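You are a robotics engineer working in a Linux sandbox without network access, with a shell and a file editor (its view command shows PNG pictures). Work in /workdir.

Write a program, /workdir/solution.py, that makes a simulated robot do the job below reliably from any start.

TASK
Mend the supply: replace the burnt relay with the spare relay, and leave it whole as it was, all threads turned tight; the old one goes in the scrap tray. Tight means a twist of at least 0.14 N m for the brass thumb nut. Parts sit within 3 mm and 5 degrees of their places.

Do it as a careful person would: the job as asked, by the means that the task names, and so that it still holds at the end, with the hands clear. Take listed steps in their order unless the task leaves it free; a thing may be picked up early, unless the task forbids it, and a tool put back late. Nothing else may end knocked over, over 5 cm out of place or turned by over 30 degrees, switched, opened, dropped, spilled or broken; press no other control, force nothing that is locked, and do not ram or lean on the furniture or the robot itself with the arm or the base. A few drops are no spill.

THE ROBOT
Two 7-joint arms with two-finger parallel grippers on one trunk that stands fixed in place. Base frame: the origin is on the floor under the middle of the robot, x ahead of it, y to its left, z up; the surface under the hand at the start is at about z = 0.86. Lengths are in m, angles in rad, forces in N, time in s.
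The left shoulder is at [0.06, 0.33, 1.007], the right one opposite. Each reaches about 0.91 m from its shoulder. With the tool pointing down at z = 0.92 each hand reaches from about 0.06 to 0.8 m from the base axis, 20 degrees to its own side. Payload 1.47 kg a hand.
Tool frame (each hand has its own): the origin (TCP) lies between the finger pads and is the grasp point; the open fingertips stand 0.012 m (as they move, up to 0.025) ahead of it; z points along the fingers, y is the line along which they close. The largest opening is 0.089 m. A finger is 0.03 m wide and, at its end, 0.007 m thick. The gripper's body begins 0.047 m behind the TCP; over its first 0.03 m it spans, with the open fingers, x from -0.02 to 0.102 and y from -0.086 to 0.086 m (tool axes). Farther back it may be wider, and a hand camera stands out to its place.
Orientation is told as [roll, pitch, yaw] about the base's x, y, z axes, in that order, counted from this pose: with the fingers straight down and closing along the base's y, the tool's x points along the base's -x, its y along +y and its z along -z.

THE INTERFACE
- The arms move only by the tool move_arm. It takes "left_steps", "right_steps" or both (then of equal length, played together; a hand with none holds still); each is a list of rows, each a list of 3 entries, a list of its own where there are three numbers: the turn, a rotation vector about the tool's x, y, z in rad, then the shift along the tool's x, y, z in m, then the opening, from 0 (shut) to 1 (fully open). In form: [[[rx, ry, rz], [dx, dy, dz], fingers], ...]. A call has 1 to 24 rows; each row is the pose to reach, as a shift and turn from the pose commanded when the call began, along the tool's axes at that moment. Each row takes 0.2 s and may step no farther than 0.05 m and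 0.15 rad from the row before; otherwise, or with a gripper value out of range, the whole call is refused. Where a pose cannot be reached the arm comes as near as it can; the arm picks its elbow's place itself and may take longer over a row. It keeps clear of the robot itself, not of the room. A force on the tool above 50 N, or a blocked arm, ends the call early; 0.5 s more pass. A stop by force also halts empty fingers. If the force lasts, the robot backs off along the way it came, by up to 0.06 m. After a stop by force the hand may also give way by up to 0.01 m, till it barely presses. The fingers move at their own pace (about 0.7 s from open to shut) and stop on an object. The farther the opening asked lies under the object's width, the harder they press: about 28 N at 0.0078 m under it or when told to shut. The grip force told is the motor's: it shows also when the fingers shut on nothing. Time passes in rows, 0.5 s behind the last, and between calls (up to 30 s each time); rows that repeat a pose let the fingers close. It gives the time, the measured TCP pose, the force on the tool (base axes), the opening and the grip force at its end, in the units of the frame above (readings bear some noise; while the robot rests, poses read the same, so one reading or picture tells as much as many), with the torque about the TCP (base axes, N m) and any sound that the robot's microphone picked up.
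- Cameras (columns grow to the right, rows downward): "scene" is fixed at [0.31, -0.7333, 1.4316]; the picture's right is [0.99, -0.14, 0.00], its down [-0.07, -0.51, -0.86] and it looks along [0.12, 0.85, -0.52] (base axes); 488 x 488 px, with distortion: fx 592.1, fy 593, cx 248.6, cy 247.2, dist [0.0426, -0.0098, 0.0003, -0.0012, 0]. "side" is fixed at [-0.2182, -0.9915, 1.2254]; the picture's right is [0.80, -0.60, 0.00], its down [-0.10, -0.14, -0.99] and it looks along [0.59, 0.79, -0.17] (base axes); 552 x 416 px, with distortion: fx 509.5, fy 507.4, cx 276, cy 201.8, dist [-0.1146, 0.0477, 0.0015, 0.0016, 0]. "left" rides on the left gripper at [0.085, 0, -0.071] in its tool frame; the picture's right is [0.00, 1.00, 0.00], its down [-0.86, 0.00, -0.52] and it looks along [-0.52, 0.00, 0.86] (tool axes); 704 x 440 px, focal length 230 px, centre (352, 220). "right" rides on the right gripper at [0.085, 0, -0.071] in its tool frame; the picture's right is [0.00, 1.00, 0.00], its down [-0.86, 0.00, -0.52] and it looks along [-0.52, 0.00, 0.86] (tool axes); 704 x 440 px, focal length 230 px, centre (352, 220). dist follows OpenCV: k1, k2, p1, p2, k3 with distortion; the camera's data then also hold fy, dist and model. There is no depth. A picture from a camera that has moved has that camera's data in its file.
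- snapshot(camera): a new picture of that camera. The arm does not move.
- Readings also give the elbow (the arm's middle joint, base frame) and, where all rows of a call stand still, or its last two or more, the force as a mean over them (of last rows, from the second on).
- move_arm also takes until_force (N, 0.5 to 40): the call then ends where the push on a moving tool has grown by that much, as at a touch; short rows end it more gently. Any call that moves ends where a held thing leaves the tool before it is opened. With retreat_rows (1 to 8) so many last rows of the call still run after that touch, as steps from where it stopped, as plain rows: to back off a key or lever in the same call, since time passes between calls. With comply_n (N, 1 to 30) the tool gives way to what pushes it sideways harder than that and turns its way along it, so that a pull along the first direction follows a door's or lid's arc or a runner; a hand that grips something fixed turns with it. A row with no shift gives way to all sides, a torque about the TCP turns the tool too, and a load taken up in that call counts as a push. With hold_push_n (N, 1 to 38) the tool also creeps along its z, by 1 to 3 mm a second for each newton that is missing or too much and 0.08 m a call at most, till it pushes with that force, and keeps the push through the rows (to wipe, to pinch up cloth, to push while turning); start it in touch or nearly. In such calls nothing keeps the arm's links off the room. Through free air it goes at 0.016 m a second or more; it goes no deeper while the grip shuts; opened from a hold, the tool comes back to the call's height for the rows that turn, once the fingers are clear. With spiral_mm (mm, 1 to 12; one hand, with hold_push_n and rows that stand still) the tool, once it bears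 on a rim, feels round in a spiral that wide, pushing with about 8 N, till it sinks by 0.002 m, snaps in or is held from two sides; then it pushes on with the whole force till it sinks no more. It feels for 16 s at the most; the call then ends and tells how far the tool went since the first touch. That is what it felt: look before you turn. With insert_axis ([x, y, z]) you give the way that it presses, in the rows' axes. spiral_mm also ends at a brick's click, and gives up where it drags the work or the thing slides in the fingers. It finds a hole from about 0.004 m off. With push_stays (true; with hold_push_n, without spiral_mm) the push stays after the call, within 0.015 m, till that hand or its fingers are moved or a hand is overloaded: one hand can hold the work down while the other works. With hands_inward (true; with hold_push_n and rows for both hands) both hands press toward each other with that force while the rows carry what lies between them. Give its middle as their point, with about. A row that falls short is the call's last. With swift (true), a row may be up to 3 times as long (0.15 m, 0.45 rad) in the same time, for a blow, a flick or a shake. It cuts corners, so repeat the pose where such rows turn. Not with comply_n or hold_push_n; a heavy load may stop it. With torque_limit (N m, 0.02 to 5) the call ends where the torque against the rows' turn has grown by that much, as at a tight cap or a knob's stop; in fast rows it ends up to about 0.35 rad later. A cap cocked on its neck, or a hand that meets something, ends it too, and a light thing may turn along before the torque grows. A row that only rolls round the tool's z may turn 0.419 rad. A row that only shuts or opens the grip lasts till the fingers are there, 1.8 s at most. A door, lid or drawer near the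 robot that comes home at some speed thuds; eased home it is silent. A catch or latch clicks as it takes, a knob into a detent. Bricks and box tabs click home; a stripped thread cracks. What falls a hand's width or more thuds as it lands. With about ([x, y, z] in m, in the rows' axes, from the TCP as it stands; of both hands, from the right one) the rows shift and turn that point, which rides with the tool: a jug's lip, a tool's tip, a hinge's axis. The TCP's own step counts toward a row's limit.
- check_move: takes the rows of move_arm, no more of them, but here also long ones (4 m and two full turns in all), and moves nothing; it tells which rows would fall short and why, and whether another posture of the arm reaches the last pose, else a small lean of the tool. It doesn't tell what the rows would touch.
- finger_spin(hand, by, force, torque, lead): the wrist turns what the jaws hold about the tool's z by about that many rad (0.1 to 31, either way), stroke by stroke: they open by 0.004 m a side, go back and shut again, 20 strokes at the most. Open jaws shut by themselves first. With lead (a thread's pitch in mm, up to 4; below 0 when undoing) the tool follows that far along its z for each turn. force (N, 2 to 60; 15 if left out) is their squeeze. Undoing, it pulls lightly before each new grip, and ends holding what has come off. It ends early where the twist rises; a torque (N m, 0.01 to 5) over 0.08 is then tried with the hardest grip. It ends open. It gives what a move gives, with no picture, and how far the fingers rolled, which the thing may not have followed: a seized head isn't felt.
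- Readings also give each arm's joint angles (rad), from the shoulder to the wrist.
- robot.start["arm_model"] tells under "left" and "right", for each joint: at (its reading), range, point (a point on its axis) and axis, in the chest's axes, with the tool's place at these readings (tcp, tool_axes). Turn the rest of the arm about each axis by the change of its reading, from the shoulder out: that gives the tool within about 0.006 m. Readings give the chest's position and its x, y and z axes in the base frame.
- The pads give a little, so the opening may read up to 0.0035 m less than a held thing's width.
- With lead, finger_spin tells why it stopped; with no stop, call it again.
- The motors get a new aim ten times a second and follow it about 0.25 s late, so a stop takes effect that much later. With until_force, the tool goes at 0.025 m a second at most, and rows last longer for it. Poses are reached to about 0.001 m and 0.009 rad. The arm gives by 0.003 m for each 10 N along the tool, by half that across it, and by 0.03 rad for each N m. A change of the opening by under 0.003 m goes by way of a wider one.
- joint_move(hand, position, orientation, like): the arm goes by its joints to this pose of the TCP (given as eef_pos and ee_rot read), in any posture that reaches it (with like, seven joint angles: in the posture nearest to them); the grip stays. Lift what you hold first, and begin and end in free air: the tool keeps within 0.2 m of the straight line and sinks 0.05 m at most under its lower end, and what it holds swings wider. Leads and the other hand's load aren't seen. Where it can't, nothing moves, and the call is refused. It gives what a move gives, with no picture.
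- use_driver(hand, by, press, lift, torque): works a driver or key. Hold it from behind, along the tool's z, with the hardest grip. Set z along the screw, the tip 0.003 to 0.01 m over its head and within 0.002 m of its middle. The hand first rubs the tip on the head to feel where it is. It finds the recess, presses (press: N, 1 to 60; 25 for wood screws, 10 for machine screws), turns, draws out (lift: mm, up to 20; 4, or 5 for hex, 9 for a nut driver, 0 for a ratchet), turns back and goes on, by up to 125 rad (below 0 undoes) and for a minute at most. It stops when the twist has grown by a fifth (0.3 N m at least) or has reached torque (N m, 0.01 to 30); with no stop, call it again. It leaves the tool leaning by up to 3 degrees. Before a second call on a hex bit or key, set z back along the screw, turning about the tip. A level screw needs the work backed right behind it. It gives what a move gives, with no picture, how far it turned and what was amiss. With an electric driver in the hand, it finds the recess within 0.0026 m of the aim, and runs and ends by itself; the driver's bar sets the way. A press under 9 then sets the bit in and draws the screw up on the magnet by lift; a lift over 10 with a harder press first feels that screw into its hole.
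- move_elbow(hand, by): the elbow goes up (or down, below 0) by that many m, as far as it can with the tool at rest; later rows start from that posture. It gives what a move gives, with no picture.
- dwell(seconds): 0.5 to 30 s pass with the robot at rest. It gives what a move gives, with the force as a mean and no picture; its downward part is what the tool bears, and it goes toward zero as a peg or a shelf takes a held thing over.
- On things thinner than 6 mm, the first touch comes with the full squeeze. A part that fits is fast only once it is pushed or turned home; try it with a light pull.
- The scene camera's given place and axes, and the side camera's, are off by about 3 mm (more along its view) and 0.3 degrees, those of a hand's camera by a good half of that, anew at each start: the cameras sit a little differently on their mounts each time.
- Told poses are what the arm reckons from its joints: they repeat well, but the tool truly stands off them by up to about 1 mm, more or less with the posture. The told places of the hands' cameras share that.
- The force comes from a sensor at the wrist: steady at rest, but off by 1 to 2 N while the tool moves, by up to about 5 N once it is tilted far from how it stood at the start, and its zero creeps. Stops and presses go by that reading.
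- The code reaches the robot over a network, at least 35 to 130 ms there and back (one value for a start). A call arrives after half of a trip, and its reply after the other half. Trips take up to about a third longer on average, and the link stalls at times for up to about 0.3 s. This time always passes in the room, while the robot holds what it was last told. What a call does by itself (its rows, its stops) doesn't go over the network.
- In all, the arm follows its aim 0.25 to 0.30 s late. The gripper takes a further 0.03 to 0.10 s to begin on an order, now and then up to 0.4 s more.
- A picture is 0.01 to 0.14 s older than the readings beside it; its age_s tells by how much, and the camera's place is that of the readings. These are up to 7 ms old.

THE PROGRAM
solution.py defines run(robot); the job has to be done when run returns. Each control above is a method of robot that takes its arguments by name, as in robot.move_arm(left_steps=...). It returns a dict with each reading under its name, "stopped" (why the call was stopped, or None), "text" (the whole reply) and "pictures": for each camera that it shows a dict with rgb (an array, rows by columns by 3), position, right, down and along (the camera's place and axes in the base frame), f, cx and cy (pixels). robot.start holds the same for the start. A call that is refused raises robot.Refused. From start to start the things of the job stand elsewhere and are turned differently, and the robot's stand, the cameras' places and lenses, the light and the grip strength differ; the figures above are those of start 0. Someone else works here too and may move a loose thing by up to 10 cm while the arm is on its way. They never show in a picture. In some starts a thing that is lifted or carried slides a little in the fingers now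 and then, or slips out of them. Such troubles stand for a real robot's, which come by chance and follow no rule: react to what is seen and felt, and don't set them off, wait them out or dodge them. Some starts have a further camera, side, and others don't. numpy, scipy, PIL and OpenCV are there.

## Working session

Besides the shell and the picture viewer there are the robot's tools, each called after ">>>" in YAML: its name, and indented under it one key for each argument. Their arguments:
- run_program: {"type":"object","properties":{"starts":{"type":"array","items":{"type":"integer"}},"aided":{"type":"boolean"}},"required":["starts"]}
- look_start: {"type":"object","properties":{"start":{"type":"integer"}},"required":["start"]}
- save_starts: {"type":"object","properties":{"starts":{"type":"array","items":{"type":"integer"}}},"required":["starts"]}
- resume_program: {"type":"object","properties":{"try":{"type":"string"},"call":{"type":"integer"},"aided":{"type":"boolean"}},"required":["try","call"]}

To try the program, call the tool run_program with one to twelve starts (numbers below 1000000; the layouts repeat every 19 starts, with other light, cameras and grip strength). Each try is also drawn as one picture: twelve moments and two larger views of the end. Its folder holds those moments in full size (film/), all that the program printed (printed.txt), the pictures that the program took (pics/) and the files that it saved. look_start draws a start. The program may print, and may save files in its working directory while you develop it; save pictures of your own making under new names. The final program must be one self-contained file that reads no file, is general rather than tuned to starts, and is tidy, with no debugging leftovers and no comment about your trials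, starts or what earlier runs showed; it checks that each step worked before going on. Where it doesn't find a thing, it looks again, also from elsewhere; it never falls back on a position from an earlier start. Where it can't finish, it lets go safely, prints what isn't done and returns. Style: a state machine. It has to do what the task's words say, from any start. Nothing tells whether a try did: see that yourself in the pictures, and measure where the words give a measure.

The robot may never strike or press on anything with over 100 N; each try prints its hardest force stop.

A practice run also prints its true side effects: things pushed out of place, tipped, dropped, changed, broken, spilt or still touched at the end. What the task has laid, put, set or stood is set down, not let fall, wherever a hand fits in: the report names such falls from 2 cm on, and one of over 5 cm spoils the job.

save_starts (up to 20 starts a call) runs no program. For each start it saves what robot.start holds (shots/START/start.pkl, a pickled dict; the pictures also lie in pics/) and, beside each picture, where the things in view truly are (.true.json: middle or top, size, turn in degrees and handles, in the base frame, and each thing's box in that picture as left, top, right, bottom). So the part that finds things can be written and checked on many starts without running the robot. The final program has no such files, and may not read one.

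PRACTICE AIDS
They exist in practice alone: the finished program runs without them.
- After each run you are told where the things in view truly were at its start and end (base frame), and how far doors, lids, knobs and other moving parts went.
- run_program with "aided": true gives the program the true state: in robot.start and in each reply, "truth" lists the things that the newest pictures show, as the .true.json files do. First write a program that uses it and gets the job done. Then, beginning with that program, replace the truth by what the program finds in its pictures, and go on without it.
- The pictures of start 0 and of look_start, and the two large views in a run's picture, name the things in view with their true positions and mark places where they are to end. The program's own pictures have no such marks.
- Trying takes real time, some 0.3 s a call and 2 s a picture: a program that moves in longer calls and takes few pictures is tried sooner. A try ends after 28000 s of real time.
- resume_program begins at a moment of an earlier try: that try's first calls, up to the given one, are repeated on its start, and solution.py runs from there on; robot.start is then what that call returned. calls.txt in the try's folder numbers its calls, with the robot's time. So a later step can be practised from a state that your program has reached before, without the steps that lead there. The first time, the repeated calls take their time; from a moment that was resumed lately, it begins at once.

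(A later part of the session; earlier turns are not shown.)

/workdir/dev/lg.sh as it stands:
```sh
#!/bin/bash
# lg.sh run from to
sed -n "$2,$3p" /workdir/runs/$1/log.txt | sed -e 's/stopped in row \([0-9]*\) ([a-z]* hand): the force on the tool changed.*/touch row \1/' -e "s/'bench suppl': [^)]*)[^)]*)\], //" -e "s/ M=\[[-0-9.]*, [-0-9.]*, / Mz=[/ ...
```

View /workdir/runs/018_start0/film.png

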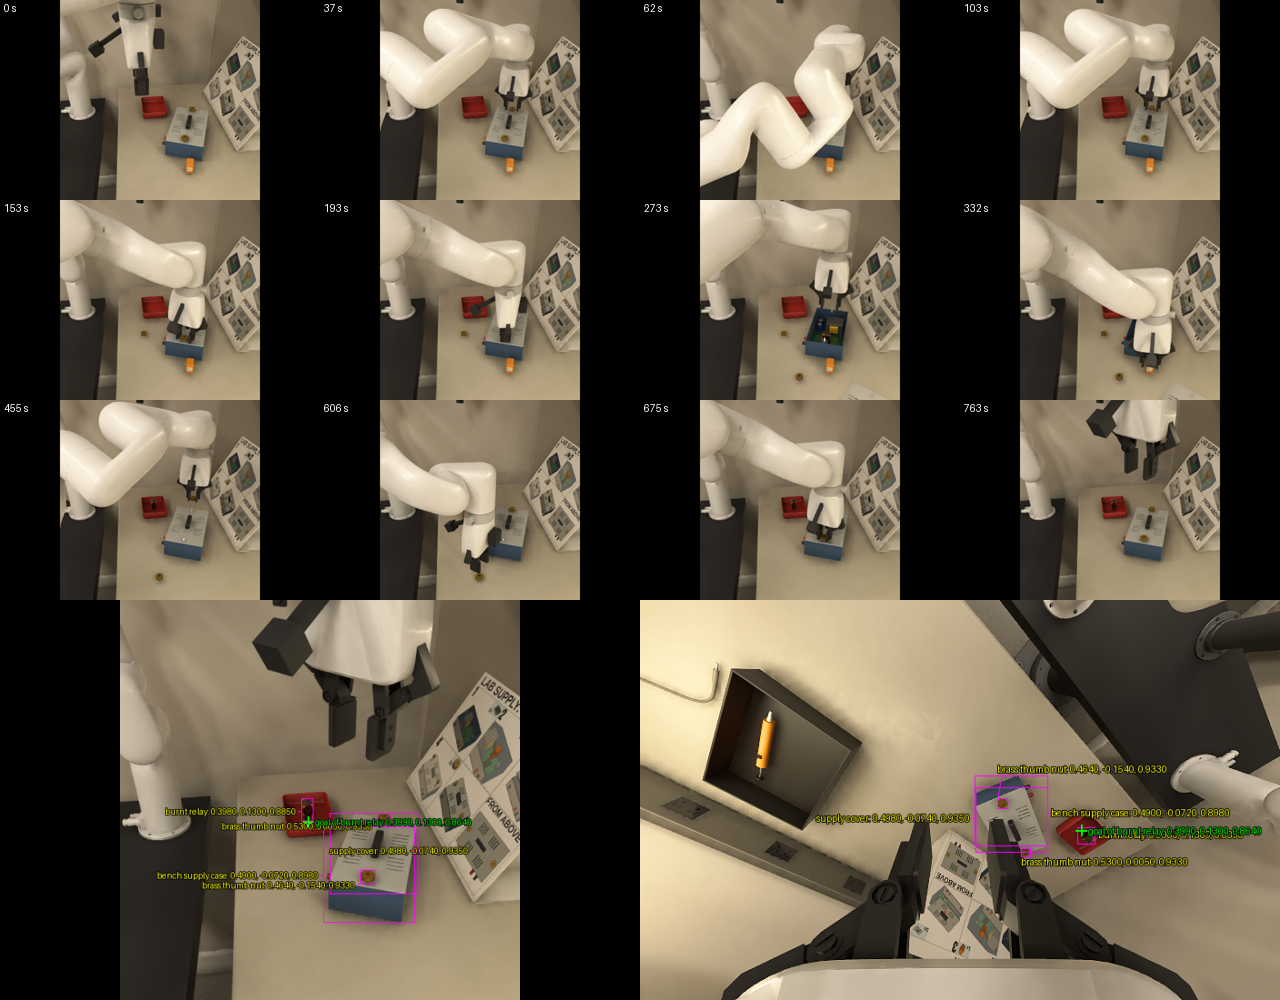

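```bash
cd /workdir && n=$(grep -n "=== FIT_COVER" runs/018_start0/log.txt | head -1 | cut -d: -f1); dev/lg.sh 018_start0 $((n-18)) $((n+125)) 200 | grep -v SNAP | grep -v "rz: 0.0, d: .0.0, 0.0, 0.0., o: 34"
```

```text
  208 t=351.5 move_ r {n: 1, rz: -0.002, d: [0.3, -0.3, 1.4], o: 0.0} p=[0.4845, -0.1079, 0.9361] r=[-0.008, 0.003, -0.396] F=[-0.3, -0.2, -0.6] Mz=[0.02] w=0.0208 g=28.0
  209 t=352.5 move_ r {n: 1, rz: -0.004, d: [-0.4, -0.4, 2.9], o: 0.0} p=[0.4846, -0.1092, 0.9321] r=[0.002, -0.002, -0.387] F=[0.1, 0.0, -0.1] Mz=[0.03] w=0.0208 g=27.6
  210 t=353.3 move_ r {n: 1, rz: 0.005, d: [0.2, 0.8, 0.9], o: 0.0} p=[0.4854, -0.108, 0.932] r=[0.002, -0.002, -0.394] F=[0.0, 0.0, -0.5] Mz=[0.02] w=0.0208 g=27.9
  211 t=354.2 move_ r {n: 1, rz: -0.002, d: [0.5, -0.6, 0.8], o: 0.0} p=[0.484, -0.1079, 0.9305] r=[-0.01, 0.004, -0.395] F=[-0.2, -0.2, -0.4] Mz=[0.02] w=0.0208 g=28.1
  212 t=355.1 move_ r {n: 1, rz: -0.003, d: [-0.8, -0.2, -0.7], o: 0.0} p=[0.4851, -0.1093, 0.9317] r=[0.002, -0.004, -0.385] F=[0.2, 0.1, -0.4] Mz=[0.02] w=0.0208 g=27.9
  213 t=357.1 move_ r {until_force: 3.0, n: 10, rz: 0.0, d: [0.1, -0.0, 14.0], o: 0.0} p=[0.4854, -0.1088, 0.9256] r=[0.002, -0.002, -0.385] F=[0.5, 0.3, -0.4] Mz=[0.01] w=0.0208 g=27.9
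      > touch row 7
  214 t=360.1 move_ r {hold_push_n: 28.0, comply_n: 2.0, n: 12, rz: 0.0, d: [0.0, 0.0, 0.0], o: 0.0} p=[0.4846, -0.1085, 0.92] r=[0.002, -0.004, -0.385] F=[-2.3, -0.8, 28.2] Mz=[-0.01] w=0.0208 g=27.4
      > heard: snap
  215 t=362.8 move_ r {comply_n: 1.5, n: 10, rz: 0.0, d: [0.0, 0.0, 0.0], o: 0.0} p=[0.4846, -0.1085, 0.92] r=[0.002, -0.004, -0.385] F=[-2.2, -0.7, 28.2] Mz=[0.01] w=0.0208 g=27.7
  217 t=366.0 move_ r {n: 3, rz: -0.0, d: [-0.4, 0.2, -80.0], o: 34.8} p=[0.4813, -0.1118, 0.9815] r=[-0.012, 0.017, -0.388] F=[-0.1, 0.1, -0.5] Mz=[0.02] w=0.0348 g=0.0
  218 t=366.8 move_ r {n: 1, rz: -0.0, d: [0.3, -0.2, -18.5], o: 34.8} p=[0.4814, -0.1115, 1.0002] r=[-0.012, 0.017, -0.388] F=[-0.3, 0.0, -0.5] Mz=[0.02] w=0.0348 g=0.0
  219 t=367.9 joint r {} p=[0.4973, -0.0746, 1.0205] r=[-0.002, -0.002, -0.386] F=[-0.2, 0.0, 0.1] Mz=[0.01] w=0.0348 g=0.0
    near THE_CASE from [0.4971 -0.0745 0.8592 yaw 67.39 tilt 0.13] -> [0.4968 -0.0745 0.8593 yaw 67.36 tilt 0.15] s=0.99 n=144 d=0.10
    near THE_SPARE from [0.4829 -0.1077 0.8737 yaw 67.36 tilt 0.00] -> [0.4830 -0.1076 0.8747 yaw 66.88 tilt 0.00] s=0.85 n=56 d=0.25
    height spare relay 1.02
=== FIT_COVER t=369.0 call 221
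    grasp cover right [0.0000 0.0000 0.0300 yaw -0.00 tilt 0.00]
  222 t=370.4 move_ r {n: 1, rz: 0.0, d: [0.0, 0.0, 0.0], o: 28.0} p=[0.497, -0.0745, 1.0201] r=[-0.002, -0.002, -0.386] F=[-0.1, 0.0, -0.1] Mz=[0.02] w=0.028 g=0.1
  223 t=372.8 joint r {} p=[0.4987, -0.1779, 1.0135] r=[-0.003, 0.0, -2.066] F=[0.0, -0.2, -0.2] Mz=[0.01] w=0.028 g=0.1
  224 t=375.4 joint r {} p=[0.5014, -0.2803, 1.0072] r=[-0.002, -0.002, 2.503] F=[0.0, -0.3, -0.1] Mz=[0.02] w=0.028 g=0.1
  225 t=377.9 joint r {} p=[0.5031, -0.3837, 1.0004] r=[0.0, -0.005, 0.783] F=[0.0, 0.1, -0.2] Mz=[0.02] w=0.028 g=0.0
    near THE_COVER from [0.5033 -0.3834 0.8600 yaw 45.03 tilt 0.00] -> [0.5031 -0.3837 0.8600 yaw 45.05 tilt 0.00] s=1.00 n=125 d=0.21
  228 t=382.6 move_ r {until_force: 6.0, n: 13, rz: 0.001, d: [0.6, -0.3, 60.4], o: 28.0} p=[0.5029, -0.3838, 0.9403] r=[-0.003, 0.004, 0.787] F=[-0.1, -0.1, 0.2] Mz=[0.02] w=0.028 g=0.0
    near THE_COVER from [0.5031 -0.3837 0.8600 yaw 45.05 tilt 0.00] -> [0.5031 -0.3838 0.8600 yaw 44.92 tilt 0.00] s=1.00 n=74 d=0.20
  231 t=386.8 move_ r {until_force: 6.0, n: 10, rz: 0.003, d: [-0.3, 0.1, 45.4], o: 28.0} p=[0.503, -0.3836, 0.894] r=[0.007, 0.0, 0.787] F=[0.0, -0.1, 0.0] Mz=[0.02] w=0.028 g=0.0
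  232 t=387.6 move_ r {n: 1, rz: 0.003, d: [0.0, -0.2, -0.0], o: 28.0} p=[0.5031, -0.3837, 0.8943] r=[-0.005, 0.002, 0.779] F=[-0.2, -0.2, 0.1] Mz=[0.02] w=0.028 g=0.0
  233 t=388.5 move_ r {n: 1, rz: -0.005, d: [0.0, -0.1, 2.3], o: 28.0} p=[0.5032, -0.3841, 0.8921] r=[0.007, 0.0, 0.787] F=[-0.3, -0.1, -0.2] Mz=[0.02] w=0.028 g=0.0
  234 t=389.3 move_ r {n: 1, rz: 0.003, d: [-0.2, 0.3, 2.1], o: 28.0} p=[0.5032, -0.384, 0.8904] r=[-0.005, 0.002, 0.787] F=[-0.1, -0.2, 0.0] Mz=[0.02] w=0.028 g=0.0
  235 t=390.4 move_ r {n: 1, rz: 0.0, d: [0.0, 0.0, 0.0], o: 0.0} p=[0.5032, -0.384, 0.8904] r=[-0.005, 0.002, 0.778] F=[-1.2, 0.3, 1.7] Mz=[0.14] w=0.014 g=28.1
  236 t=391.9 move_ r {n: 4, rz: 0.0, d: [0.2, -0.5, -109.6], o: 0.0} p=[0.5029, -0.3841, 0.9989] r=[-0.004, 0.003, 0.778] F=[0.3, -0.2, -2.1] Mz=[0.02] w=0.014 g=28.0
  237 t=393.8 joint r {} p=[0.4495, -0.2596, 1.0053] r=[0.003, 0.002, 0.885] F=[0.0, -0.2, -1.6] Mz=[0.01] w=0.014 g=27.8
  238 t=395.1 joint r {} p=[0.3946, -0.1334, 1.0123] r=[0.0, 0.003, 1.046] F=[0.0, -0.2, -1.8] Mz=[0.02] w=0.014 g=27.8
  239 t=396.2 joint r {} p=[0.3404, -0.0082, 1.0188] r=[-0.005, 0.002, 1.169] F=[0.0, 0.0, -1.8] Mz=[0.02] w=0.014 g=27.8
    near THE_CASE from [0.4968 -0.0745 0.8593 yaw 67.36 tilt 0.15] -> [0.4968 -0.0740 0.8595 yaw 67.31 tilt 0.17] s=0.85 n=98 d=0.15
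  242 t=399.3 joint r {} p=[0.4179, -0.0406, 1.0094] r=[0.003, -0.002, 1.155] F=[0.0, -0.3, -1.7] Mz=[0.01] w=0.014 g=27.9
  243 t=400.4 joint r {} p=[0.4964, -0.0745, 1.0001] r=[0.0, -0.002, 1.166] F=[-0.1, -0.2, -1.8] Mz=[0.01] w=0.014 g=27.8
    near THE_COVER from [0.4962 -0.0735 0.9701 yaw 67.15 tilt 0.16] -> [0.4958 -0.0734 0.9698 yaw 66.78 tilt 0.28] s=0.96 n=69 d=0.15
    load True in tool [-0.0001 0.0008 0.0307 yaw 0.03 tilt 0.30]
  246 t=404.1 move_ r {until_force: 6.0, n: 5, rz: -0.009, d: [0.1, -1.1, 23.8], o: 0.0} p=[0.498, -0.0753, 0.9768] r=[-0.005, 0.003, 1.175] F=[-0.3, -0.2, -1.7] Mz=[0.01] w=0.014 g=27.8
  247 t=405.0 move_ r {n: 1, rz: -0.0, d: [-0.7, 1.0, 2.1], o: 0.0} p=[0.4968, -0.0739, 0.9746] r=[0.002, 0.005, 1.183] F=[-0.3, -0.1, -1.7] Mz=[0.02] w=0.014 g=28.2
  248 t=405.9 move_ r {n: 1, rz: 0.008, d: [0.2, -0.6, 1.9], o: 0.0} p=[0.4974, -0.0738, 0.9725] r=[0.002, 0.005, 1.175] F=[0.2, -0.1, -1.7] Mz=[0.01] w=0.014 g=28.2
  249 t=406.7 move_ r {n: 1, rz: -0.0, d: [0.5, -0.1, 1.8], o: 0.0} p=[0.4971, -0.0749, 0.9713] r=[-0.007, 0.004, 1.175] F=[0.0, -0.1, -1.9] Mz=[0.02] w=0.014 g=27.9
  250 t=407.6 move_ r {n: 1, rz: -0.0, d: [-0.6, 0.0, 0.6], o: 0.0} p=[0.4973, -0.0737, 0.9697] r=[-0.005, 0.004, 1.175] F=[0.0, 0.0, -1.7] Mz=[0.02] w=0.014 g=28.1
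  251 t=408.5 move_ r {n: 1, rz: -0.0, d: [0.5, -0.3, -1.0], o: 0.0} p=[0.4985, -0.0748, 0.9704] r=[0.003, 0.007, 1.174] F=[-0.3, 0.0, -1.8] Mz=[0.01] w=0.014 g=27.4
  252 t=412.0 move_ r {until_force: 3.0, n: 14, rz: 0.0, d: [-0.1, -0.1, 20.0], o: 0.0} p=[0.4981, -0.0744, 0.9546] r=[0.0, 0.002, 1.175] F=[0.0, -0.1, -1.7] Mz=[0.02] w=0.014 g=27.5
      > touch row 14
  253 t=413.1 move_ r {n: 1, rz: 0.0, d: [0.0, 0.0, 0.0], o: 28.0} p=[0.4983, -0.0743, 0.955] r=[-0.002, 0.002, 1.175] F=[0.0, -0.1, 0.0] Mz=[0.01] w=0.0284 g=0.0
  254 t=414.1 move_ r {n: 2, rz: -0.0, d: [0.1, -0.1, -45.0], o: 28.0} p=[0.4983, -0.0751, 0.9997] r=[-0.002, 0.0, 1.175] F=[0.1, 0.0, 0.0] Mz=[0.01] w=0.0284 g=0.0
    near THE_COVER from [0.4967 -0.0740 0.9235 yaw 67.31 tilt 0.17] -> [0.4981 -0.0735 0.9235 yaw 67.34 tilt 0.17] s=0.90 n=72 d=0.19
=== START_NUT t=415.2 call 256
    grasp nut right [0.0000 0.0000 0.0275 yaw -0.00 tilt 0.00]
  257 t=416.6 move_ r {n: 1, rz: 0.0, d: [0.0, 0.0, 0.0], o: 36.0} p=[0.4981, -0.0749, 0.9995] r=[0.0, 0.002, 1.175] F=[0.0, 0.0, -0.2] Mz=[0.01] w=0.0364 g=0.0
  258 t=420.3 joint r {} p=[0.4214, -0.0528, 1.0003] r=[0.003, 0.003, -2.499] F=[0.0, -0.3, 0.0] Mz=[0.01] w=0.0364 g=0.0
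  259 t=424.1 joint r {} p=[0.345, -0.03, 1.0005] r=[0.0, 0.002, 0.14] F=[0.1, 0.0, -0.3] Mz=[0.02] w=0.0364 g=0.1
    near A_NUT from [0.3449 -0.0301 0.8600 yaw 8.07 tilt 0.00] -> [0.3454 -0.0301 0.8600 yaw 25.67 tilt 0.00] s=0.84 n=48 d=0.26
  262 t=428.7 move_ r {until_force: 6.0, n: 13, rz: 0.0, d: [-0.5, -0.0, 62.9], o: 36.0} p=[0.3454, -0.0299, 0.9374] r=[0.0, 0.002, 0.14] F=[0.2, -0.1, 0.0] Mz=[0.02] w=0.0364 g=0.2
    near A_NUT from [0.3454 -0.0301 0.8600 yaw 7.91 tilt 0.00] -> NONE
    search nut -> [0.2768 -0.0183 0.8600 yaw -7.30 tilt 0.00]
    grasp nut right [0.0000 0.0000 0.0275 yaw -0.00 tilt 0.00]
  266 t=431.2 move_ r {n: 1, rz: 0.0, d: [0.0, 0.0, 0.0], o: 36.0} p=[0.3454, -0.0299, 0.9374] r=[0.0, 0.002, 0.138] F=[-0.1, 0.0, 0.2] Mz=[0.02] w=0.0364 g=0.1
  267 t=432.5 move_ r {n: 3, rz: 0.0, d: [0.1, 0.0, -62.6], o: 36.0} p=[0.3449, -0.0301, 1.0003] r=[0.002, -0.003, 0.14] F=[0.3, -0.1, -0.4] Mz=[0.01] w=0.0364 g=0.1
  268 t=433.7 joint r {} p=[0.276, -0.0189, 1.0003] r=[-0.002, -0.003, -0.126] F=[-0.2, -0.2, -0.4] Mz=[0.02] w=0.0364 g=0.1
    near A_NUT from [0.2768 -0.0183 0.8600 yaw -7.30 tilt 0.00] -> [0.2767 -0.0184 0.8600 yaw 2.30 tilt 0.00] s=0.80 n=48 d=0.27
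  271 t=438.3 move_ r {until_force: 6.0, n: 13, rz: 0.0, d: [0.1, 0.5, 62.8], o: 36.0} p=[0.2767, -0.0178, 0.9375] r=[-0.002, -0.002, -0.124] F=[-0.2, -0.1, 0.0] Mz=[0.02] w=0.0364 g=0.0
    near A_NUT from [0.2767 -0.0184 0.8600 yaw -7.10 tilt 0.00] -> [0.2764 -0.0184 0.8600 yaw -24.11 tilt 0.00] s=0.73 n=48 d=0.22
  274 t=442.4 move_ r {until_force: 6.0, n: 10, rz: 0.297, d: [0.3, -0.4, 45.1], o: 36.0} p=[0.2759, -0.0176, 0.8921] r=[-0.002, 0.003, -0.421] F=[-0.4, 0.1, -0.3] Mz=[0.02] w=0.0364 g=0.0
  275 t=443.2 move_ r {n: 1, rz: -0.0, d: [-0.8, -0.5, 0.6], o: 36.0} p=[0.2764, -0.0189, 0.8917] r=[0.0, 0.003, -0.421] F=[0.0, 0.1, -0.1] Mz=[0.01] w=0.0364 g=0.1
  276 t=444.1 move_ r {n: 1, rz: -0.0, d: [0.2, 0.5, 2.2], o: 36.0} p=[0.2768, -0.0179, 0.8896] r=[-0.002, 0.003, -0.421] F=[0.1, 0.0, -0.3] Mz=[0.01] w=0.0364 g=0.1
  277 t=445.0 move_ r {n: 1, rz: -0.0, d: [0.2, -0.6, 2.1], o: 36.0} p=[0.2768, -0.0188, 0.8875] r=[0.002, -0.005, -0.42] F=[-0.3, 0.1, 0.1] Mz=[0.02] w=0.0364 g=0.1
  278 t=446.2 move_ r {n: 1, rz: 0.0, d: [0.0, 0.0, 0.0], o: 0.0} p=[0.2766, -0.019, 0.8872] r=[0.01, -0.002, -0.421] F=[-0.1, 0.0, 0.0] Mz=[0.02] w=0.0216 g=28.2
  279 t=447.7 move_ r {n: 4, rz: 0.0, d: [-0.2, 1.1, -112.8], o: 0.0} p=[0.2763, -0.0193, 1.0001] r=[0.01, -0.002, -0.421] F=[0.0, -0.3, -0.6] Mz=[0.01] w=0.0216 g=27.9
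  280 t=451.4 joint r {} p=[0.404, -0.0065, 1.0005] r=[0.0, 0.002, -2.801] F=[0.1, -0.1, 0.1] Mz=[0.02] w=0.0216 g=28.3
  281 t=454.9 joint r {} p=[0.5311, 0.0058, 0.9998] r=[0.002, -0.002, 1.182] F=[-0.3, -0.4, -0.4] Mz=[0.02] w=0.0216 g=27.7
    near THE_COVER from [0.4981 -0.0735 0.9235 yaw 67.34 tilt 0.17] -> [0.4980 -0.0739 0.9243 yaw 67.37 tilt 0.15] s=0.94 n=78 d=0.16
  284 t=458.2 move_ r {until_force: 6.0, n: 5, rz: 0.0, d: [-0.4, -0.6, 24.3], o: 0.0} p=[0.5319, 0.0065, 0.9758] r=[0.009, 0.0, 1.174] F=[0.0, 0.1, -0.3] Mz=[0.01] w=0.0216 g=27.8
    near THE_COVER from [0.4980 -0.0739 0.9243 yaw 67.37 tilt 0.15] -> [0.4980 -0.0736 0.9238 yaw 67.35 tilt 0.20] s=0.96 n=78 d=0.13
    near A_NUT from [0.5314 0.0062 0.9487 yaw 67.27 tilt 0.13] -> [0.5317 0.0077 0.9485 yaw 67.27 tilt 0.17] s=0.69 n=28 d=0.21
    load True in tool [-0.0009 0.0005 0.0274 yaw -0.01 tilt 0.59]
  287 t=460.6 move_ r {n: 1, rz: -0.0, d: [2.0, -0.2, 5.0], o: 0.0} p=[0.5319, 0.0043, 0.9712] r=[0.01, 0.0, 1.174] F=[-0.3, -0.1, -0.3] Mz=[0.02] w=0.0216 g=27.6
  288 t=461.5 move_ r {n: 1, rz: -0.0, d: [-0.1, 0.6, 2.3], o: 0.0} p=[0.5308, 0.0044, 0.9689] r=[0.009, 0.0, 1.174] F=[0.0, 0.2, -0.3] Mz=[0.02] w=0.0216 g=28.2
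  289 t=462.3 move_ r {n: 1, rz: -0.0, d: [-0.4, -0.5, 2.0], o: 0.0} p=[0.5316, 0.0041, 0.9668] r=[0.012, -0.009, 1.175] F=[-0.1, -0.1, -0.2] Mz=[0.02] w=0.0216 g=28.0
  290 t=463.4 move_ r {n: 1, rz: 0.001, d: [-0.4, 0.4, -0.1], o: 0.0} p=[0.532, 0.0051, 0.9671] r=[0.009, 0.0, 1.175] F=[0.0, 0.0, -0.4] Mz=[0.02] w=0.0216 g=27.9
  291 t=464.2 move_ r {n: 1, rz: 0.001, d: [0.7, 0.4, 0.2], o: 0.0} p=[0.5307, 0.005, 0.9665] r=[0.01, 0.0, 1.175] F=[0.0, 0.1, -0.2] Mz=[0.02] w=0.0216 g=28.0
  292 t=465.8 move_ r {until_force: 3.0, n: 10, rz: -0.0, d: [0.0, -0.1, 14.0], o: 0.0} p=[0.5302, 0.0043, 0.9628] r=[0.01, 0.0, 1.175] F=[-0.4, -0.2, 0.3] Mz=[0.02] w=0.0216 g=27.8
      > touch row 5
  293 t=474.6 move_ r {hold_push_n: 4.0, spiral_mm: 3.0, n: 2, rz: 0.0, d: [0.0, 0.0, 0.0], o: 0.0} p=[0.5299, 0.0036, 0.9587] r=[0.005, -0.011, 1.159] F=[0.5, -0.4, 0.8] Mz=[0.02] w=0.0216 g=27.6
      > the right tool went since the first touch: [-0.0002, -0.0002, -0.0003]
      > stopped in row 2 (right hand): it sank and bears again, or is held from two sides; the commanded pose is now the measured one
  294 t=477.3 move_ r {comply_n: 1.5, n: 10, rz: 0.0, d: [0.0, 0.0, 0.0], o: 0.0} p=[0.5299, 0.0036, 0.9587] r=[0.005, -0.011, 1.157] F=[0.1, -0.1, -0.1] Mz=[0.01] w=0.0212 g=28.5
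  295 t=478.2 move_ r {n: 1, rz: 0.0, d: [0.0, 0.0, 0.0], o: 0.0} p=[0.5299, 0.0036, 0.9587] r=[0.007, -0.01, 1.159] F=[0.0, -0.1, 0.1] Mz=[0.03] w=0.0212 g=27.7
  296 t=479.0 move_ r {n: 1, rz: 0.0, d: [0.0, 0.0, 0.0], o: 0.0} p=[0.5299, 0.0036, 0.9587] r=[0.007, -0.01, 1.159] F=[0.0, -0.2, 0.0] Mz=[0.03] w=0.0212 g=27.4
=== TIGHTEN_NUT t=480.1 call 297
  299 t=482.1 move_ r {n: 2, rz: 0.0, d: [-0.4, 0.3, -41.3], o: 34.0} p=[0.5297, 0.0038, 0.9995] r=[0.007, -0.01, 1.159] F=[0.2, 0.3, -0.5] Mz=[0.02] w=0.0344 g=0.0
  300 t=482.9 move_ r {n: 1, rz: -0.019, d: [-2.4, -0.4, -0.5], o: 34.0} p=[0.5311, 0.0057, 1.0] r=[-0.003, -0.003, 1.176] F=[-0.2, 0.1, 0.0] Mz=[0.02] w=0.0344 g=0.0
    near THE_COVER from [0.4980 -0.0736 0.9238 yaw 67.35 tilt 0.20] -> [0.4980 -0.0736 0.9241 yaw 67.42 tilt 0.20] s=0.97 n=78 d=0.16
  303 t=486.7 move_ r {until_force: 6.0, n: 8, rz: -0.002, d: [0.1, 0.5, 36.1], o: 34.0} p=[0.5309, 0.0059, 0.9641] r=[0.0, 0.002, 1.18] F=[0.0, 0.1, 0.1] Mz=[0.02] w=0.0344 g=0.0
  304 t=487.6 move_ r {n: 1, rz: 0.002, d: [-0.0, -0.1, 1.1], o: 34.0} p=[0.5309, 0.0056, 0.9629] r=[-0.002, 0.002, 1.18] F=[0.1, 0.1, 0.1] Mz=[0.02] w=0.0344 g=0.2
  305 t=488.4 move_ r {n: 1, rz: 0.002, d: [-0.3, 0.0, 1.9], o: 34.0} p=[0.531, 0.0065, 0.9617] r=[0.0, 0.002, 1.18] F=[0.0, 0.2, 0.2] Mz=[0.02] w=0.0344 g=0.0
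  306 t=489.3 move_ r {n: 1, rz: 0.002, d: [0.6, -0.2, 2.7], o: 34.0} p=[0.5314, 0.0056, 0.9588] r=[-0.002, 0.002, 1.18] F=[0.1, 0.3, 0.4] Mz=[0.02] w=0.0344 g=0.0
  307 t=490.1 move_ r {n: 1, rz: 0.002, d: [-0.1, 0.5, -0.2], o: 34.0} p=[0.531, 0.0054, 0.9586] r=[0.002, -0.007, 1.171] F=[0.0, 0.1, 0.2] Mz=[0.02] w=0.0344 g=0.0
  308 t=491.0 move_ r {n: 1, rz: -0.007, d: [-0.4, 0.2, -0.4], o: 34.0} p=[0.5306, 0.0062, 0.9587] r=[0.0, 0.002, 1.18] F=[0.2, 0.1, -0.1] Mz=[0.02] w=0.0344 g=0.1
  310 t=495.3 move_ r {n: 13, rz: 1.101, d: [0.0, 0.0, 0.0], o: 34.0} p=[0.5311, 0.0062, 0.9594] r=[-0.003, 0.003, 0.084] F=[0.1, -0.3, 0.1] Mz=[0.03] w=0.0344 g=0.2
  311 t=496.4 move_ r {n: 1, rz: 0.0, d: [0.0, 0.0, 0.0], o: 18.5} p=[0.5312, 0.0046, 0.9592] r=[-0.007, 0.004, 0.082] F=[-0.4, -2.8, 0.7] Mz=[0.01] w=0.0212 g=7.1
  312 t=501.2 move_ r {torque_limit: 0.08, n: 13, rz: -1.077, d: [0.0, 0.0, 0.7], o: 18.5} p=[0.5305, 0.0048, 0.9578] r=[0.004, 0.009, 1.154] F=[-1.1, -2.5, 0.1] Mz=[0.02] w=0.0212 g=7.4
  314 t=505.6 move_ r {n: 13, rz: 1.075, d: [0.0, 0.0, 0.0], o: 34.0} p=[0.5305, 0.0066, 0.9584] r=[-0.003, 0.001, 0.089] F=[-0.3, 0.2, -0.1] Mz=[0.02] w=0.034 g=0.1
  315 t=506.6 move_ r {n: 1, rz: 0.0, d: [0.0, 0.0, 0.0], o: 18.5} p=[0.5315, 0.0046, 0.9587] r=[-0.002, 0.002, 0.084] F=[0.9, -2.1, 0.2] Mz=[0.03] w=0.0216 g=8.1
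  316 t=509.9 move_ r {torque_limit: 0.08, n: 13, rz: -1.075, d: [0.0, 0.0, 0.7], o: 18.5} p=[0.5304, 0.0049, 0.9574] r=[0.002, 0.009, 1.155] F=[-1.1, -2.6, 0.8] Mz=[0.03] w=0.0212 g=7.9
  318 t=514.2 move_ r {n: 13, rz: 1.076, d: [0.0, 0.0, 0.0], o: 34.0} p=[0.5306, 0.006, 0.958] r=[0.002, 0.002, 0.087] F=[0.1, 0.0, -0.1] Mz=[0.02] w=0.034 g=0.0
  319 t=515.3 move_ r {n: 1, rz: 0.0, d: [0.0, 0.0, 0.0], o: 18.5} p=[0.5308, 0.0046, 0.9579] r=[-0.005, 0.005, 0.084] F=[-2.1, -4.3, 1.1] Mz=[0.04] w=0.0216 g=7.8
  320 t=518.6 move_ r {torque_limit: 0.08, n: 13, rz: -1.075, d: [0.0, 0.0, 0.7], o: 18.5} p=[0.5307, 0.0046, 0.9565] r=[0.003, 0.005, 1.148] F=[-0.8, -2.5, 0.1] Mz=[0.04] w=0.0212 g=7.6
  322 t=522.9 move_ r {n: 13, rz: 1.076, d: [0.0, 0.0, 0.0], o: 34.0} p=[0.5308, 0.006, 0.9577] r=[0.002, 0.002, 0.082] F=[-0.1, -0.1, 0.2] Mz=[0.02] w=0.034 g=0.1
  323 t=524.0 move_ r {n: 1, rz: 0.0, d: [0.0, 0.0, 0.0], o: 18.5} p=[0.5312, 0.0045, 0.9572] r=[-0.002, 0.004, 0.077] F=[0.6, -2.4, 0.3] Mz=[0.04] w=0.0216 g=8.1
  324 t=527.2 move_ r {torque_limit: 0.08, n: 13, rz: -1.082, d: [0.0, 0.0, 0.7], o: 18.5} p=[0.5302, 0.0046, 0.9558] r=[0.003, 0.005, 1.157] F=[-1.1, -3.4, 1.2] Mz=[0.04] w=0.0212 g=7.2
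  326 t=531.5 move_ r {n: 13, rz: 1.084, d: [0.0, 0.0, 0.0], o: 34.0} p=[0.5307, 0.0063, 0.9564] r=[0.004, 0.002, 0.086] F=[0.0, -0.1, 0.2] Mz=[0.01] w=0.034 g=0.1
  327 t=532.6 move_ r {n: 1, rz: 0.0, d: [0.0, 0.0, 0.0], o: 18.5} p=[0.5312, 0.0045, 0.9564] r=[-0.004, 0.002, 0.08] F=[0.7, -2.3, 0.4] Mz=[0.04] w=0.0216 g=7.6
  328 t=535.9 move_ r {torque_limit: 0.08, n: 13, rz: -1.079, d: [0.0, 0.0, 0.7], o: 18.5} p=[0.5304, 0.0048, 0.9547] r=[0.006, 0.002, 1.152] F=[-0.3, -3.1, 0.1] Mz=[0.04] w=0.0212 g=7.7
  330 t=540.4 move_ r {n: 13, rz: 1.083, d: [0.0, 0.0, 0.0], o: 34.0} p=[0.5307, 0.0064, 0.9553] r=[0.003, 0.003, 0.077] F=[0.0, -0.3, 0.0] Mz=[0.02] w=0.034 g=0.0
  331 t=541.4 move_ r {n: 1, rz: 0.0, d: [0.0, 0.0, 0.0], o: 18.5} p=[0.5309, 0.0047, 0.9553] r=[-0.004, 0.005, 0.073] F=[-1.1, -2.3, 0.7] Mz=[0.04] w=0.0216 g=8.3
  332 t=544.7 move_ r {torque_limit: 0.08, n: 13, rz: -1.086, d: [0.0, 0.0, 0.7], o: 18.5} p=[0.5303, 0.0047, 0.9541] r=[0.004, 0.005, 1.159] F=[-0.6, -2.3, 0.0] Mz=[0.0] w=0.0212 g=7.7
```

```bash
cd /workdir && n=$(grep -n "=== START_NUT" runs/018_start7/log.txt | head -1 | cut -d: -f1); dev/lg.sh 018_start7 $((n)) $((n+50)) 260; grep -h "height\|spiral\|finger\|    > " runs/018_start{7,12}/log.txt | grep -v "stopped in row" | cut -c1-250
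```

```text
=== START_NUT t=440.8 call 275
    grasp nut right [0.0000 0.0000 0.0275 yaw -0.00 tilt 0.00]
  276 t=442.1 move_ r {n: 1, rz: 0.0, d: [0.0, 0.0, 0.0], o: 36.0} p=[0.5661, -0.0204, 0.9998] r=[-0.002, -0.002, -1.31] F=[0.0, 0.5, 0.3] Mz=[-0.01] w=0.0364 g=0.1
  277 t=443.9 joint r {} p=[0.4937, -0.0579, 1.0003] r=[-0.002, -0.004, -0.555] F=[0.2, 0.3, 0.0] Mz=[0.0] w=0.0364 g=0.1
  278 t=445.7 joint r {} p=[0.4215, -0.0946, 1.0001] r=[-0.005, -0.002, 0.199] F=[-0.4, 0.4, 0.1] Mz=[0.0] w=0.0364 g=0.0
  280 t=447.0 SNAP#33 right truth {spare relay: [([0.577, -0.054, 0.894], 105.0, 0)], brass thumb: [([0.422, -0.095, 0.866], 103.0, 0), ([0.404, 0.001, 0.866], -138.0, 0)], scrap tray: [([0.499, 0.18, 0.875], -90.0, 0)], burnt relay: [([0.495, 0.181, 0.885], 0
    near A_NUT from [0.4214 -0.0946 0.8600 yaw 11.43 tilt 0.00] -> [0.4216 -0.0945 0.8600 yaw 23.98 tilt 0.00] s=0.81 n=48 d=0.27
  281 t=450.4 move_ r {until_force: 6.0, n: 13, rz: 0.0, d: [0.1, 0.2, 62.5], o: 36.0} p=[0.4211, -0.0937, 0.9374] r=[0.007, 0.001, 0.199] F=[-0.3, 0.5, 0.3] Mz=[0.0] w=0.0364 g=0.1
  283 t=451.5 SNAP#34 right truth {spare relay: [([0.577, -0.054, 0.894], 105.0, 0)], brass thumb: [([0.422, -0.095, 0.866], 103.0, 0), ([0.404, 0.001, 0.866], -138.0, 0)], scrap tray: [([0.499, 0.18, 0.875], -90.0, 0)], burnt relay: [([0.495, 0.181, 0.885], 0
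    near A_NUT from [0.4216 -0.0945 0.8600 yaw 11.29 tilt 0.00] -> [0.4213 -0.0944 0.8600 yaw 9.16 tilt 0.00] s=0.73 n=48 d=0.22
  284 t=454.3 move_ r {until_force: 6.0, n: 10, rz: 0.039, d: [-0.0, -0.7, 45.1], o: 36.0} p=[0.4209, -0.0945, 0.8926] r=[-0.005, 0.002, 0.164] F=[0.0, 0.5, 0.4] Mz=[0.0] w=0.0364 g=0.0
  285 t=455.2 move_ r {n: 1, rz: 0.004, d: [-0.4, 0.1, 1.1], o: 36.0} p=[0.4213, -0.0951, 0.8913] r=[0.002, -0.002, 0.155] F=[0.0, 0.7, -0.1] Mz=[0.01] w=0.0364 g=0.1
  286 t=456.1 move_ r {n: 1, rz: -0.005, d: [-0.1, 0.7, 1.8], o: 36.0} p=[0.4216, -0.0938, 0.8892] r=[0.002, -0.002, 0.164] F=[0.0, 0.5, 0.3] Mz=[0.0] w=0.0364 g=0.0
  287 t=456.9 move_ r {n: 1, rz: 0.004, d: [0.4, -0.5, 1.7], o: 36.0} p=[0.4214, -0.0946, 0.888] r=[-0.005, 0.001, 0.155] F=[0.2, 0.5, 0.2] Mz=[0.01] w=0.0364 g=0.0
  288 t=458.1 move_ r {n: 1, rz: 0.0, d: [0.0, 0.0, 0.0], o: 0.0} p=[0.4213, -0.0945, 0.8879] r=[-0.005, 0.001, 0.155] F=[0.2, 0.7, 0.1] Mz=[0.02] w=0.0 g=22.9
  289 t=459.4 move_ r {n: 1, rz: 0.0, d: [0.0, 0.0, 0.0], o: 36.0} p=[0.4213, -0.0945, 0.888] r=[-0.005, 0.001, 0.155] F=[-0.2, 0.4, 0.2] Mz=[0.02] w=0.036 g=0.1
START_NUT: the fingers did not close on the nut.
=== START_NUT t=459.4 call 289
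    grasp nut right [0.0000 0.0000 0.0275 yaw -0.00 tilt 0.00]
  290 t=460.3 move_ r {n: 1, rz: 0.0, d: [0.0, 0.0, 0.0], o: 36.0} p=[0.4213, -0.0945, 0.888] r=[-0.005, 0.001, 0.155] F=[-0.1, 0.6, 0.2] Mz=[0.02] w=0.036 g=0.0
  291 t=461.7 move_ r {n: 4, rz: 0.0, d: [0.1, -0.6, -112.0], o: 36.0} p=[0.4214, -0.0953, 1.0005] r=[0.0, 0.002, 0.155] F=[0.0, 0.6, 0.2] Mz=[0.0] w=0.036 g=0.2
  292 t=462.5 move_ r {n: 1, rz: -0.005, d: [-0.0, 0.9, 0.5], o: 36.0} p=[0.4222, -0.0942, 0.9993] r=[0.0, 0.004, 0.164] F=[0.2, 0.5, 0.1] Mz=[0.01] w=0.036 g=0.0
  294 t=463.6 SNAP#35 right truth {spare relay: [([0.577, -0.054, 0.894], 105.0, 0)], brass thumb: [([0.389, -0.151, 0.866], 93.0, 0), ([0.404, 0.001, 0.866], -138.0, 0)], scrap tray: [([0.499, 0.18, 0.875], -90.0, 0)], burnt relay: [([0.495, 0.181, 0.885], 0.
    near A_NUT from [0.4213 -0.0944 0.8600 yaw 9.16 tilt 0.00] -> NONE
  295 t=463.6 SNAP#36 scene truth {spare relay: [([0.577, -0.054, 0.894], 105.0, 0)], brass thumb: [([0.389, -0.151, 0.866], 93.0, 0), ([0.404, 0.001, 0.866], -138.0, 0)], scrap tray: [([0.499, 0.18, 0.875], -90.0, 0)], burnt relay: [([0.495, 0.181, 0.885], 0.
    search nut -> [0.3890 -0.1502 0.8600 yaw 87.15 tilt 0.00]
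    grasp nut right [0.0000 0.0000 0.0275 yaw -90.00 tilt 0.00]
  296 t=465.0 move_ r {n: 1, rz: 0.0, d: [0.0, 0.0, 0.0], o: 36.0} p=[0.4221, -0.0943, 0.9994] r=[0.0, 0.004, 0.164] F=[-0.2, 0.6, 0.1] Mz=[0.0] w=0.036 g=0.0
  297 t=466.2 joint r {} p=[0.3887, -0.1502, 1.0] r=[0.002, -0.002, -0.051] F=[-0.2, 0.8, 0.1] Mz=[0.0] w=0.036 g=0.0
  299 t=467.3 SNAP#37 right truth {spare relay: [([0.577, -0.054, 0.894], 105.0, 0)], brass thumb: [([0.389, -0.151, 0.866], 93.0, 0), ([0.404, 0.001, 0.866], -138.0, 0)], scrap tray: [([0.499, 0.18, 0.875], -90.0, 0)], burnt relay: [([0.495, 0.181, 0.885], 0.
    near A_NUT from [0.3890 -0.1502 0.8600 yaw 87.15 tilt 0.00] -> [0.3889 -0.1503 0.8600 yaw 87.74 tilt 0.00] s=0.78 n=48 d=0.27
  300 t=470.6 move_ r {until_force: 6.0, n: 13, rz: -0.0, d: [0.0, -0.2, 62.7], o: 36.0} p=[0.3891, -0.1501, 0.937] r=[-0.002, 0.002, -0.049] F=[-0.1, 0.6, 0.5] Mz=[0.0] w=0.036 g=0.0
  302 t=471.7 SNAP#38 right truth {spare relay: [([0.577, -0.054, 0.894], 105.0, 0)], brass thumb: [([0.389, -0.151, 0.866], 93.0, 0), ([0.404, 0.001, 0.866], -138.0, 0)], scrap tray: [([0.499, 0.18, 0.875], -90.0, 0)], burnt relay: [([0.495, 0.181, 0.885], 0.
    near A_NUT from [0.3889 -0.1503 0.8600 yaw 87.19 tilt 0.00] -> [0.3889 -0.1499 0.8600 yaw 89.90 tilt 0.00] s=0.70 n=48 d=0.22
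  303 t=474.3 move_ r {until_force: 6.0, n: 9, rz: -0.047, d: [0.3, 0.3, 44.9], o: 36.0} p=[0.3887, -0.1498, 0.8922] r=[-0.002, 0.003, -0.002] F=[-0.3, 0.6, 0.1] Mz=[0.0] w=0.036 g=0.2
  304 t=475.2 move_ r {n: 1, rz: -0.0, d: [-0.2, -0.1, 0.7], o: 36.0} p=[0.3889, -0.15, 0.8925] r=[-0.002, 0.003, -0.004] F=[0.1, 0.5, -0.2] Mz=[0.0] w=0.036 g=0.0
  305 t=476.0 move_ r {n: 1, rz: -0.002, d: [-0.0, 0.1, 3.0], o: 36.0} p=[0.3888, -0.15, 0.8889] r=[0.003, -0.008, -0.004] F=[-0.4, 0.6, 0.2] Mz=[0.0] w=0.036 g=0.1
  306 t=476.9 move_ r {n: 1, rz: -0.002, d: [-0.1, 0.1, 1.4], o: 36.0} p=[0.3889, -0.1501, 0.8873] r=[-0.002, 0.004, -0.003] F=[-0.1, 0.5, 0.3] Mz=[0.0] w=0.036 g=0.1
  307 t=477.9 move_ r {n: 1, rz: 0.0, d: [0.0, 0.0, 0.0], o: 0.0} p=[0.389, -0.15, 0.8875] r=[-0.002, 0.004, 0.0] F=[-0.1, 0.4, 0.4] Mz=[-0.01] w=0.022 g=27.6
  308 t=479.4 move_ r {n: 4, rz: -0.0, d: [0.4, -0.2, -112.5], o: 0.0} p=[0.3887, -0.1507, 1.0002] r=[-0.002, 0.004, 0.0] F=[0.0, 0.7, -0.2] Mz=[0.01] w=0.022 g=27.7
  309 t=483.0 joint r {} p=[0.4673, -0.043, 1.0006] r=[0.0, 0.003, -2.204] F=[0.0, 0.1, 0.1] Mz=[-0.01] w=0.022 g=27.7
  310 t=486.7 joint r {} p=[0.5455, 0.0637, 1.0002] r=[-0.002, 0.004, 1.836] F=[-0.1, 0.3, 0.2] Mz=[0.0] w=0.022 g=27.6
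  312 t=487.8 SNAP#39 right truth {spare relay: [([0.577, -0.054, 0.894], 105.0, 0)], brass thumb: [([0.545, 0.064, 0.98], -162.0, 1), ([0.404, 0.001, 0.866], -138.0, 0)], scrap tray: [([0.499, 0.18, 0.875], -90.0, 0)], burnt relay: [([0.495, 0.181, 0.885], 0.
    near THE_COVER from [0.5670 -0.0194 0.9243 yaw 104.88 tilt 0.17] -> [0.5670 -0.0200 0.9251 yaw 104.79 tilt 0.30] s=0.88 n=79 d=0.16
  313 t=489.7 move_ r {until_force: 6.0, n: 5, rz: 0.0, d: [0.2, 0.4, 23.8], o: 0.0} p=[0.5452, 0.0634, 0.9764] r=[-0.002, 0.004, 1.838] F=[-0.2, 0.2, -0.2] Mz=[-0.01] w=0.022 g=27.9
  315 t=490.8 SNAP#40 right truth {spare relay: [([0.577, -0.054, 0.894], 105.0, 0)], brass thumb: [([0.545, 0.064, 0.956], -162.0, 1), ([0.404, 0.001, 0.866], -138.0, 0)], scrap tray: [([0.499, 0.18, 0.875], -90.0, 0)], burnt relay: [([0.495, 0.181, 0.885], 0
    near THE_COVER from [0.5670 -0.0200 0.9251 yaw 104.79 tilt 0.30] -> [0.5669 -0.0200 0.9249 yaw 104.77 tilt 0.41] s=0.92 n=78 d=0.13
    near A_NUT from [0.5450 0.0636 0.9493 yaw -164.79 tilt 0.00] -> [0.5448 0.0644 0.9495 yaw -164.79 tilt 0.04] s=0.68 n=28 d=0.21
    load True in tool [-0.0009 0.0001 0.0273 yaw -89.90 tilt 0.29]
  316 t=492.1 move_ r {n: 1, rz: -0.0, d: [1.3, 0.2, 6.0], o: 0.0} p=[0.5454, 0.0625, 0.9705] r=[-0.002, 0.004, 1.838] F=[0.1, 0.4, -0.3] Mz=[0.01] w=0.022 g=27.6
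  317 t=493.0 move_ r {n: 1, rz: -0.0, d: [0.0, 0.2, 1.7], o: 0.0} p=[0.5451, 0.0621, 0.9688] r=[-0.002, 0.003, 1.831] F=[0.0, 0.0, 0.7] Mz=[-0.01] w=0.022 g=28.1
      > heard: pop
      > heard: snap
    height spare relay 1.50
START_NUT: the fingers did not close on the nut.
      > fingers rolled: 0.017
      > strokes: 2
      > stopped: the twist at the wrist rose to the torque asked for
    height nut 0.49
      > fingers rolled: 0.175
      > strokes: 2
      > stopped: the twist at the wrist rose to the torque asked for
    height nut -0.23
      > heard: pop
      > heard: snap
    height spare relay -0.63
  300 t=479.2 move_ l {'hold_push_n': 5.0, 'spiral_mm': 3.0, 'n': 2, 'rz': 0.0, 'd': [0.0, 0.0, 0.0], 'o': 0.0} p=[0.6539, 0.1066, 0.9547] r=[-0.002, 0.0, 1.319] F=[-0.1, -0.6, 1.0] M=[0.04, -0.01, 0.02] w=0.014 g=27.9 el=0.2577
      > the left tool went since the first touch: [-0.0027, 0.0001, -0.013]
      > fingers rolled: 0.471
      > strokes: 2
      > stopped: the twist at the wrist rose to the torque asked for
    height nut -1.51
  419 t=669.0 move_ l {'hold_push_n': 4.0, 'spiral_mm': 3.0, 'n': 2, 'rz': 0.0, 'd': [0.0, 0.0, 0.0], 'o': 0.0} p=[0.6309, 0.0214, 0.9597] r=[0.0, -0.009, -1.827] F=[-0.1, -0.8, 0.8] M=[-0.02, -0.01, 0.01] w=0.0215 g=28.0 el=0.2241
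      > the left tool went since the first touch: [-0.002, -0.0014, -0.0052]
      > fingers rolled: 0.297
      > strokes: 2
      > stopped: the twist at the wrist rose to the torque asked for
    height nut 1.10
```

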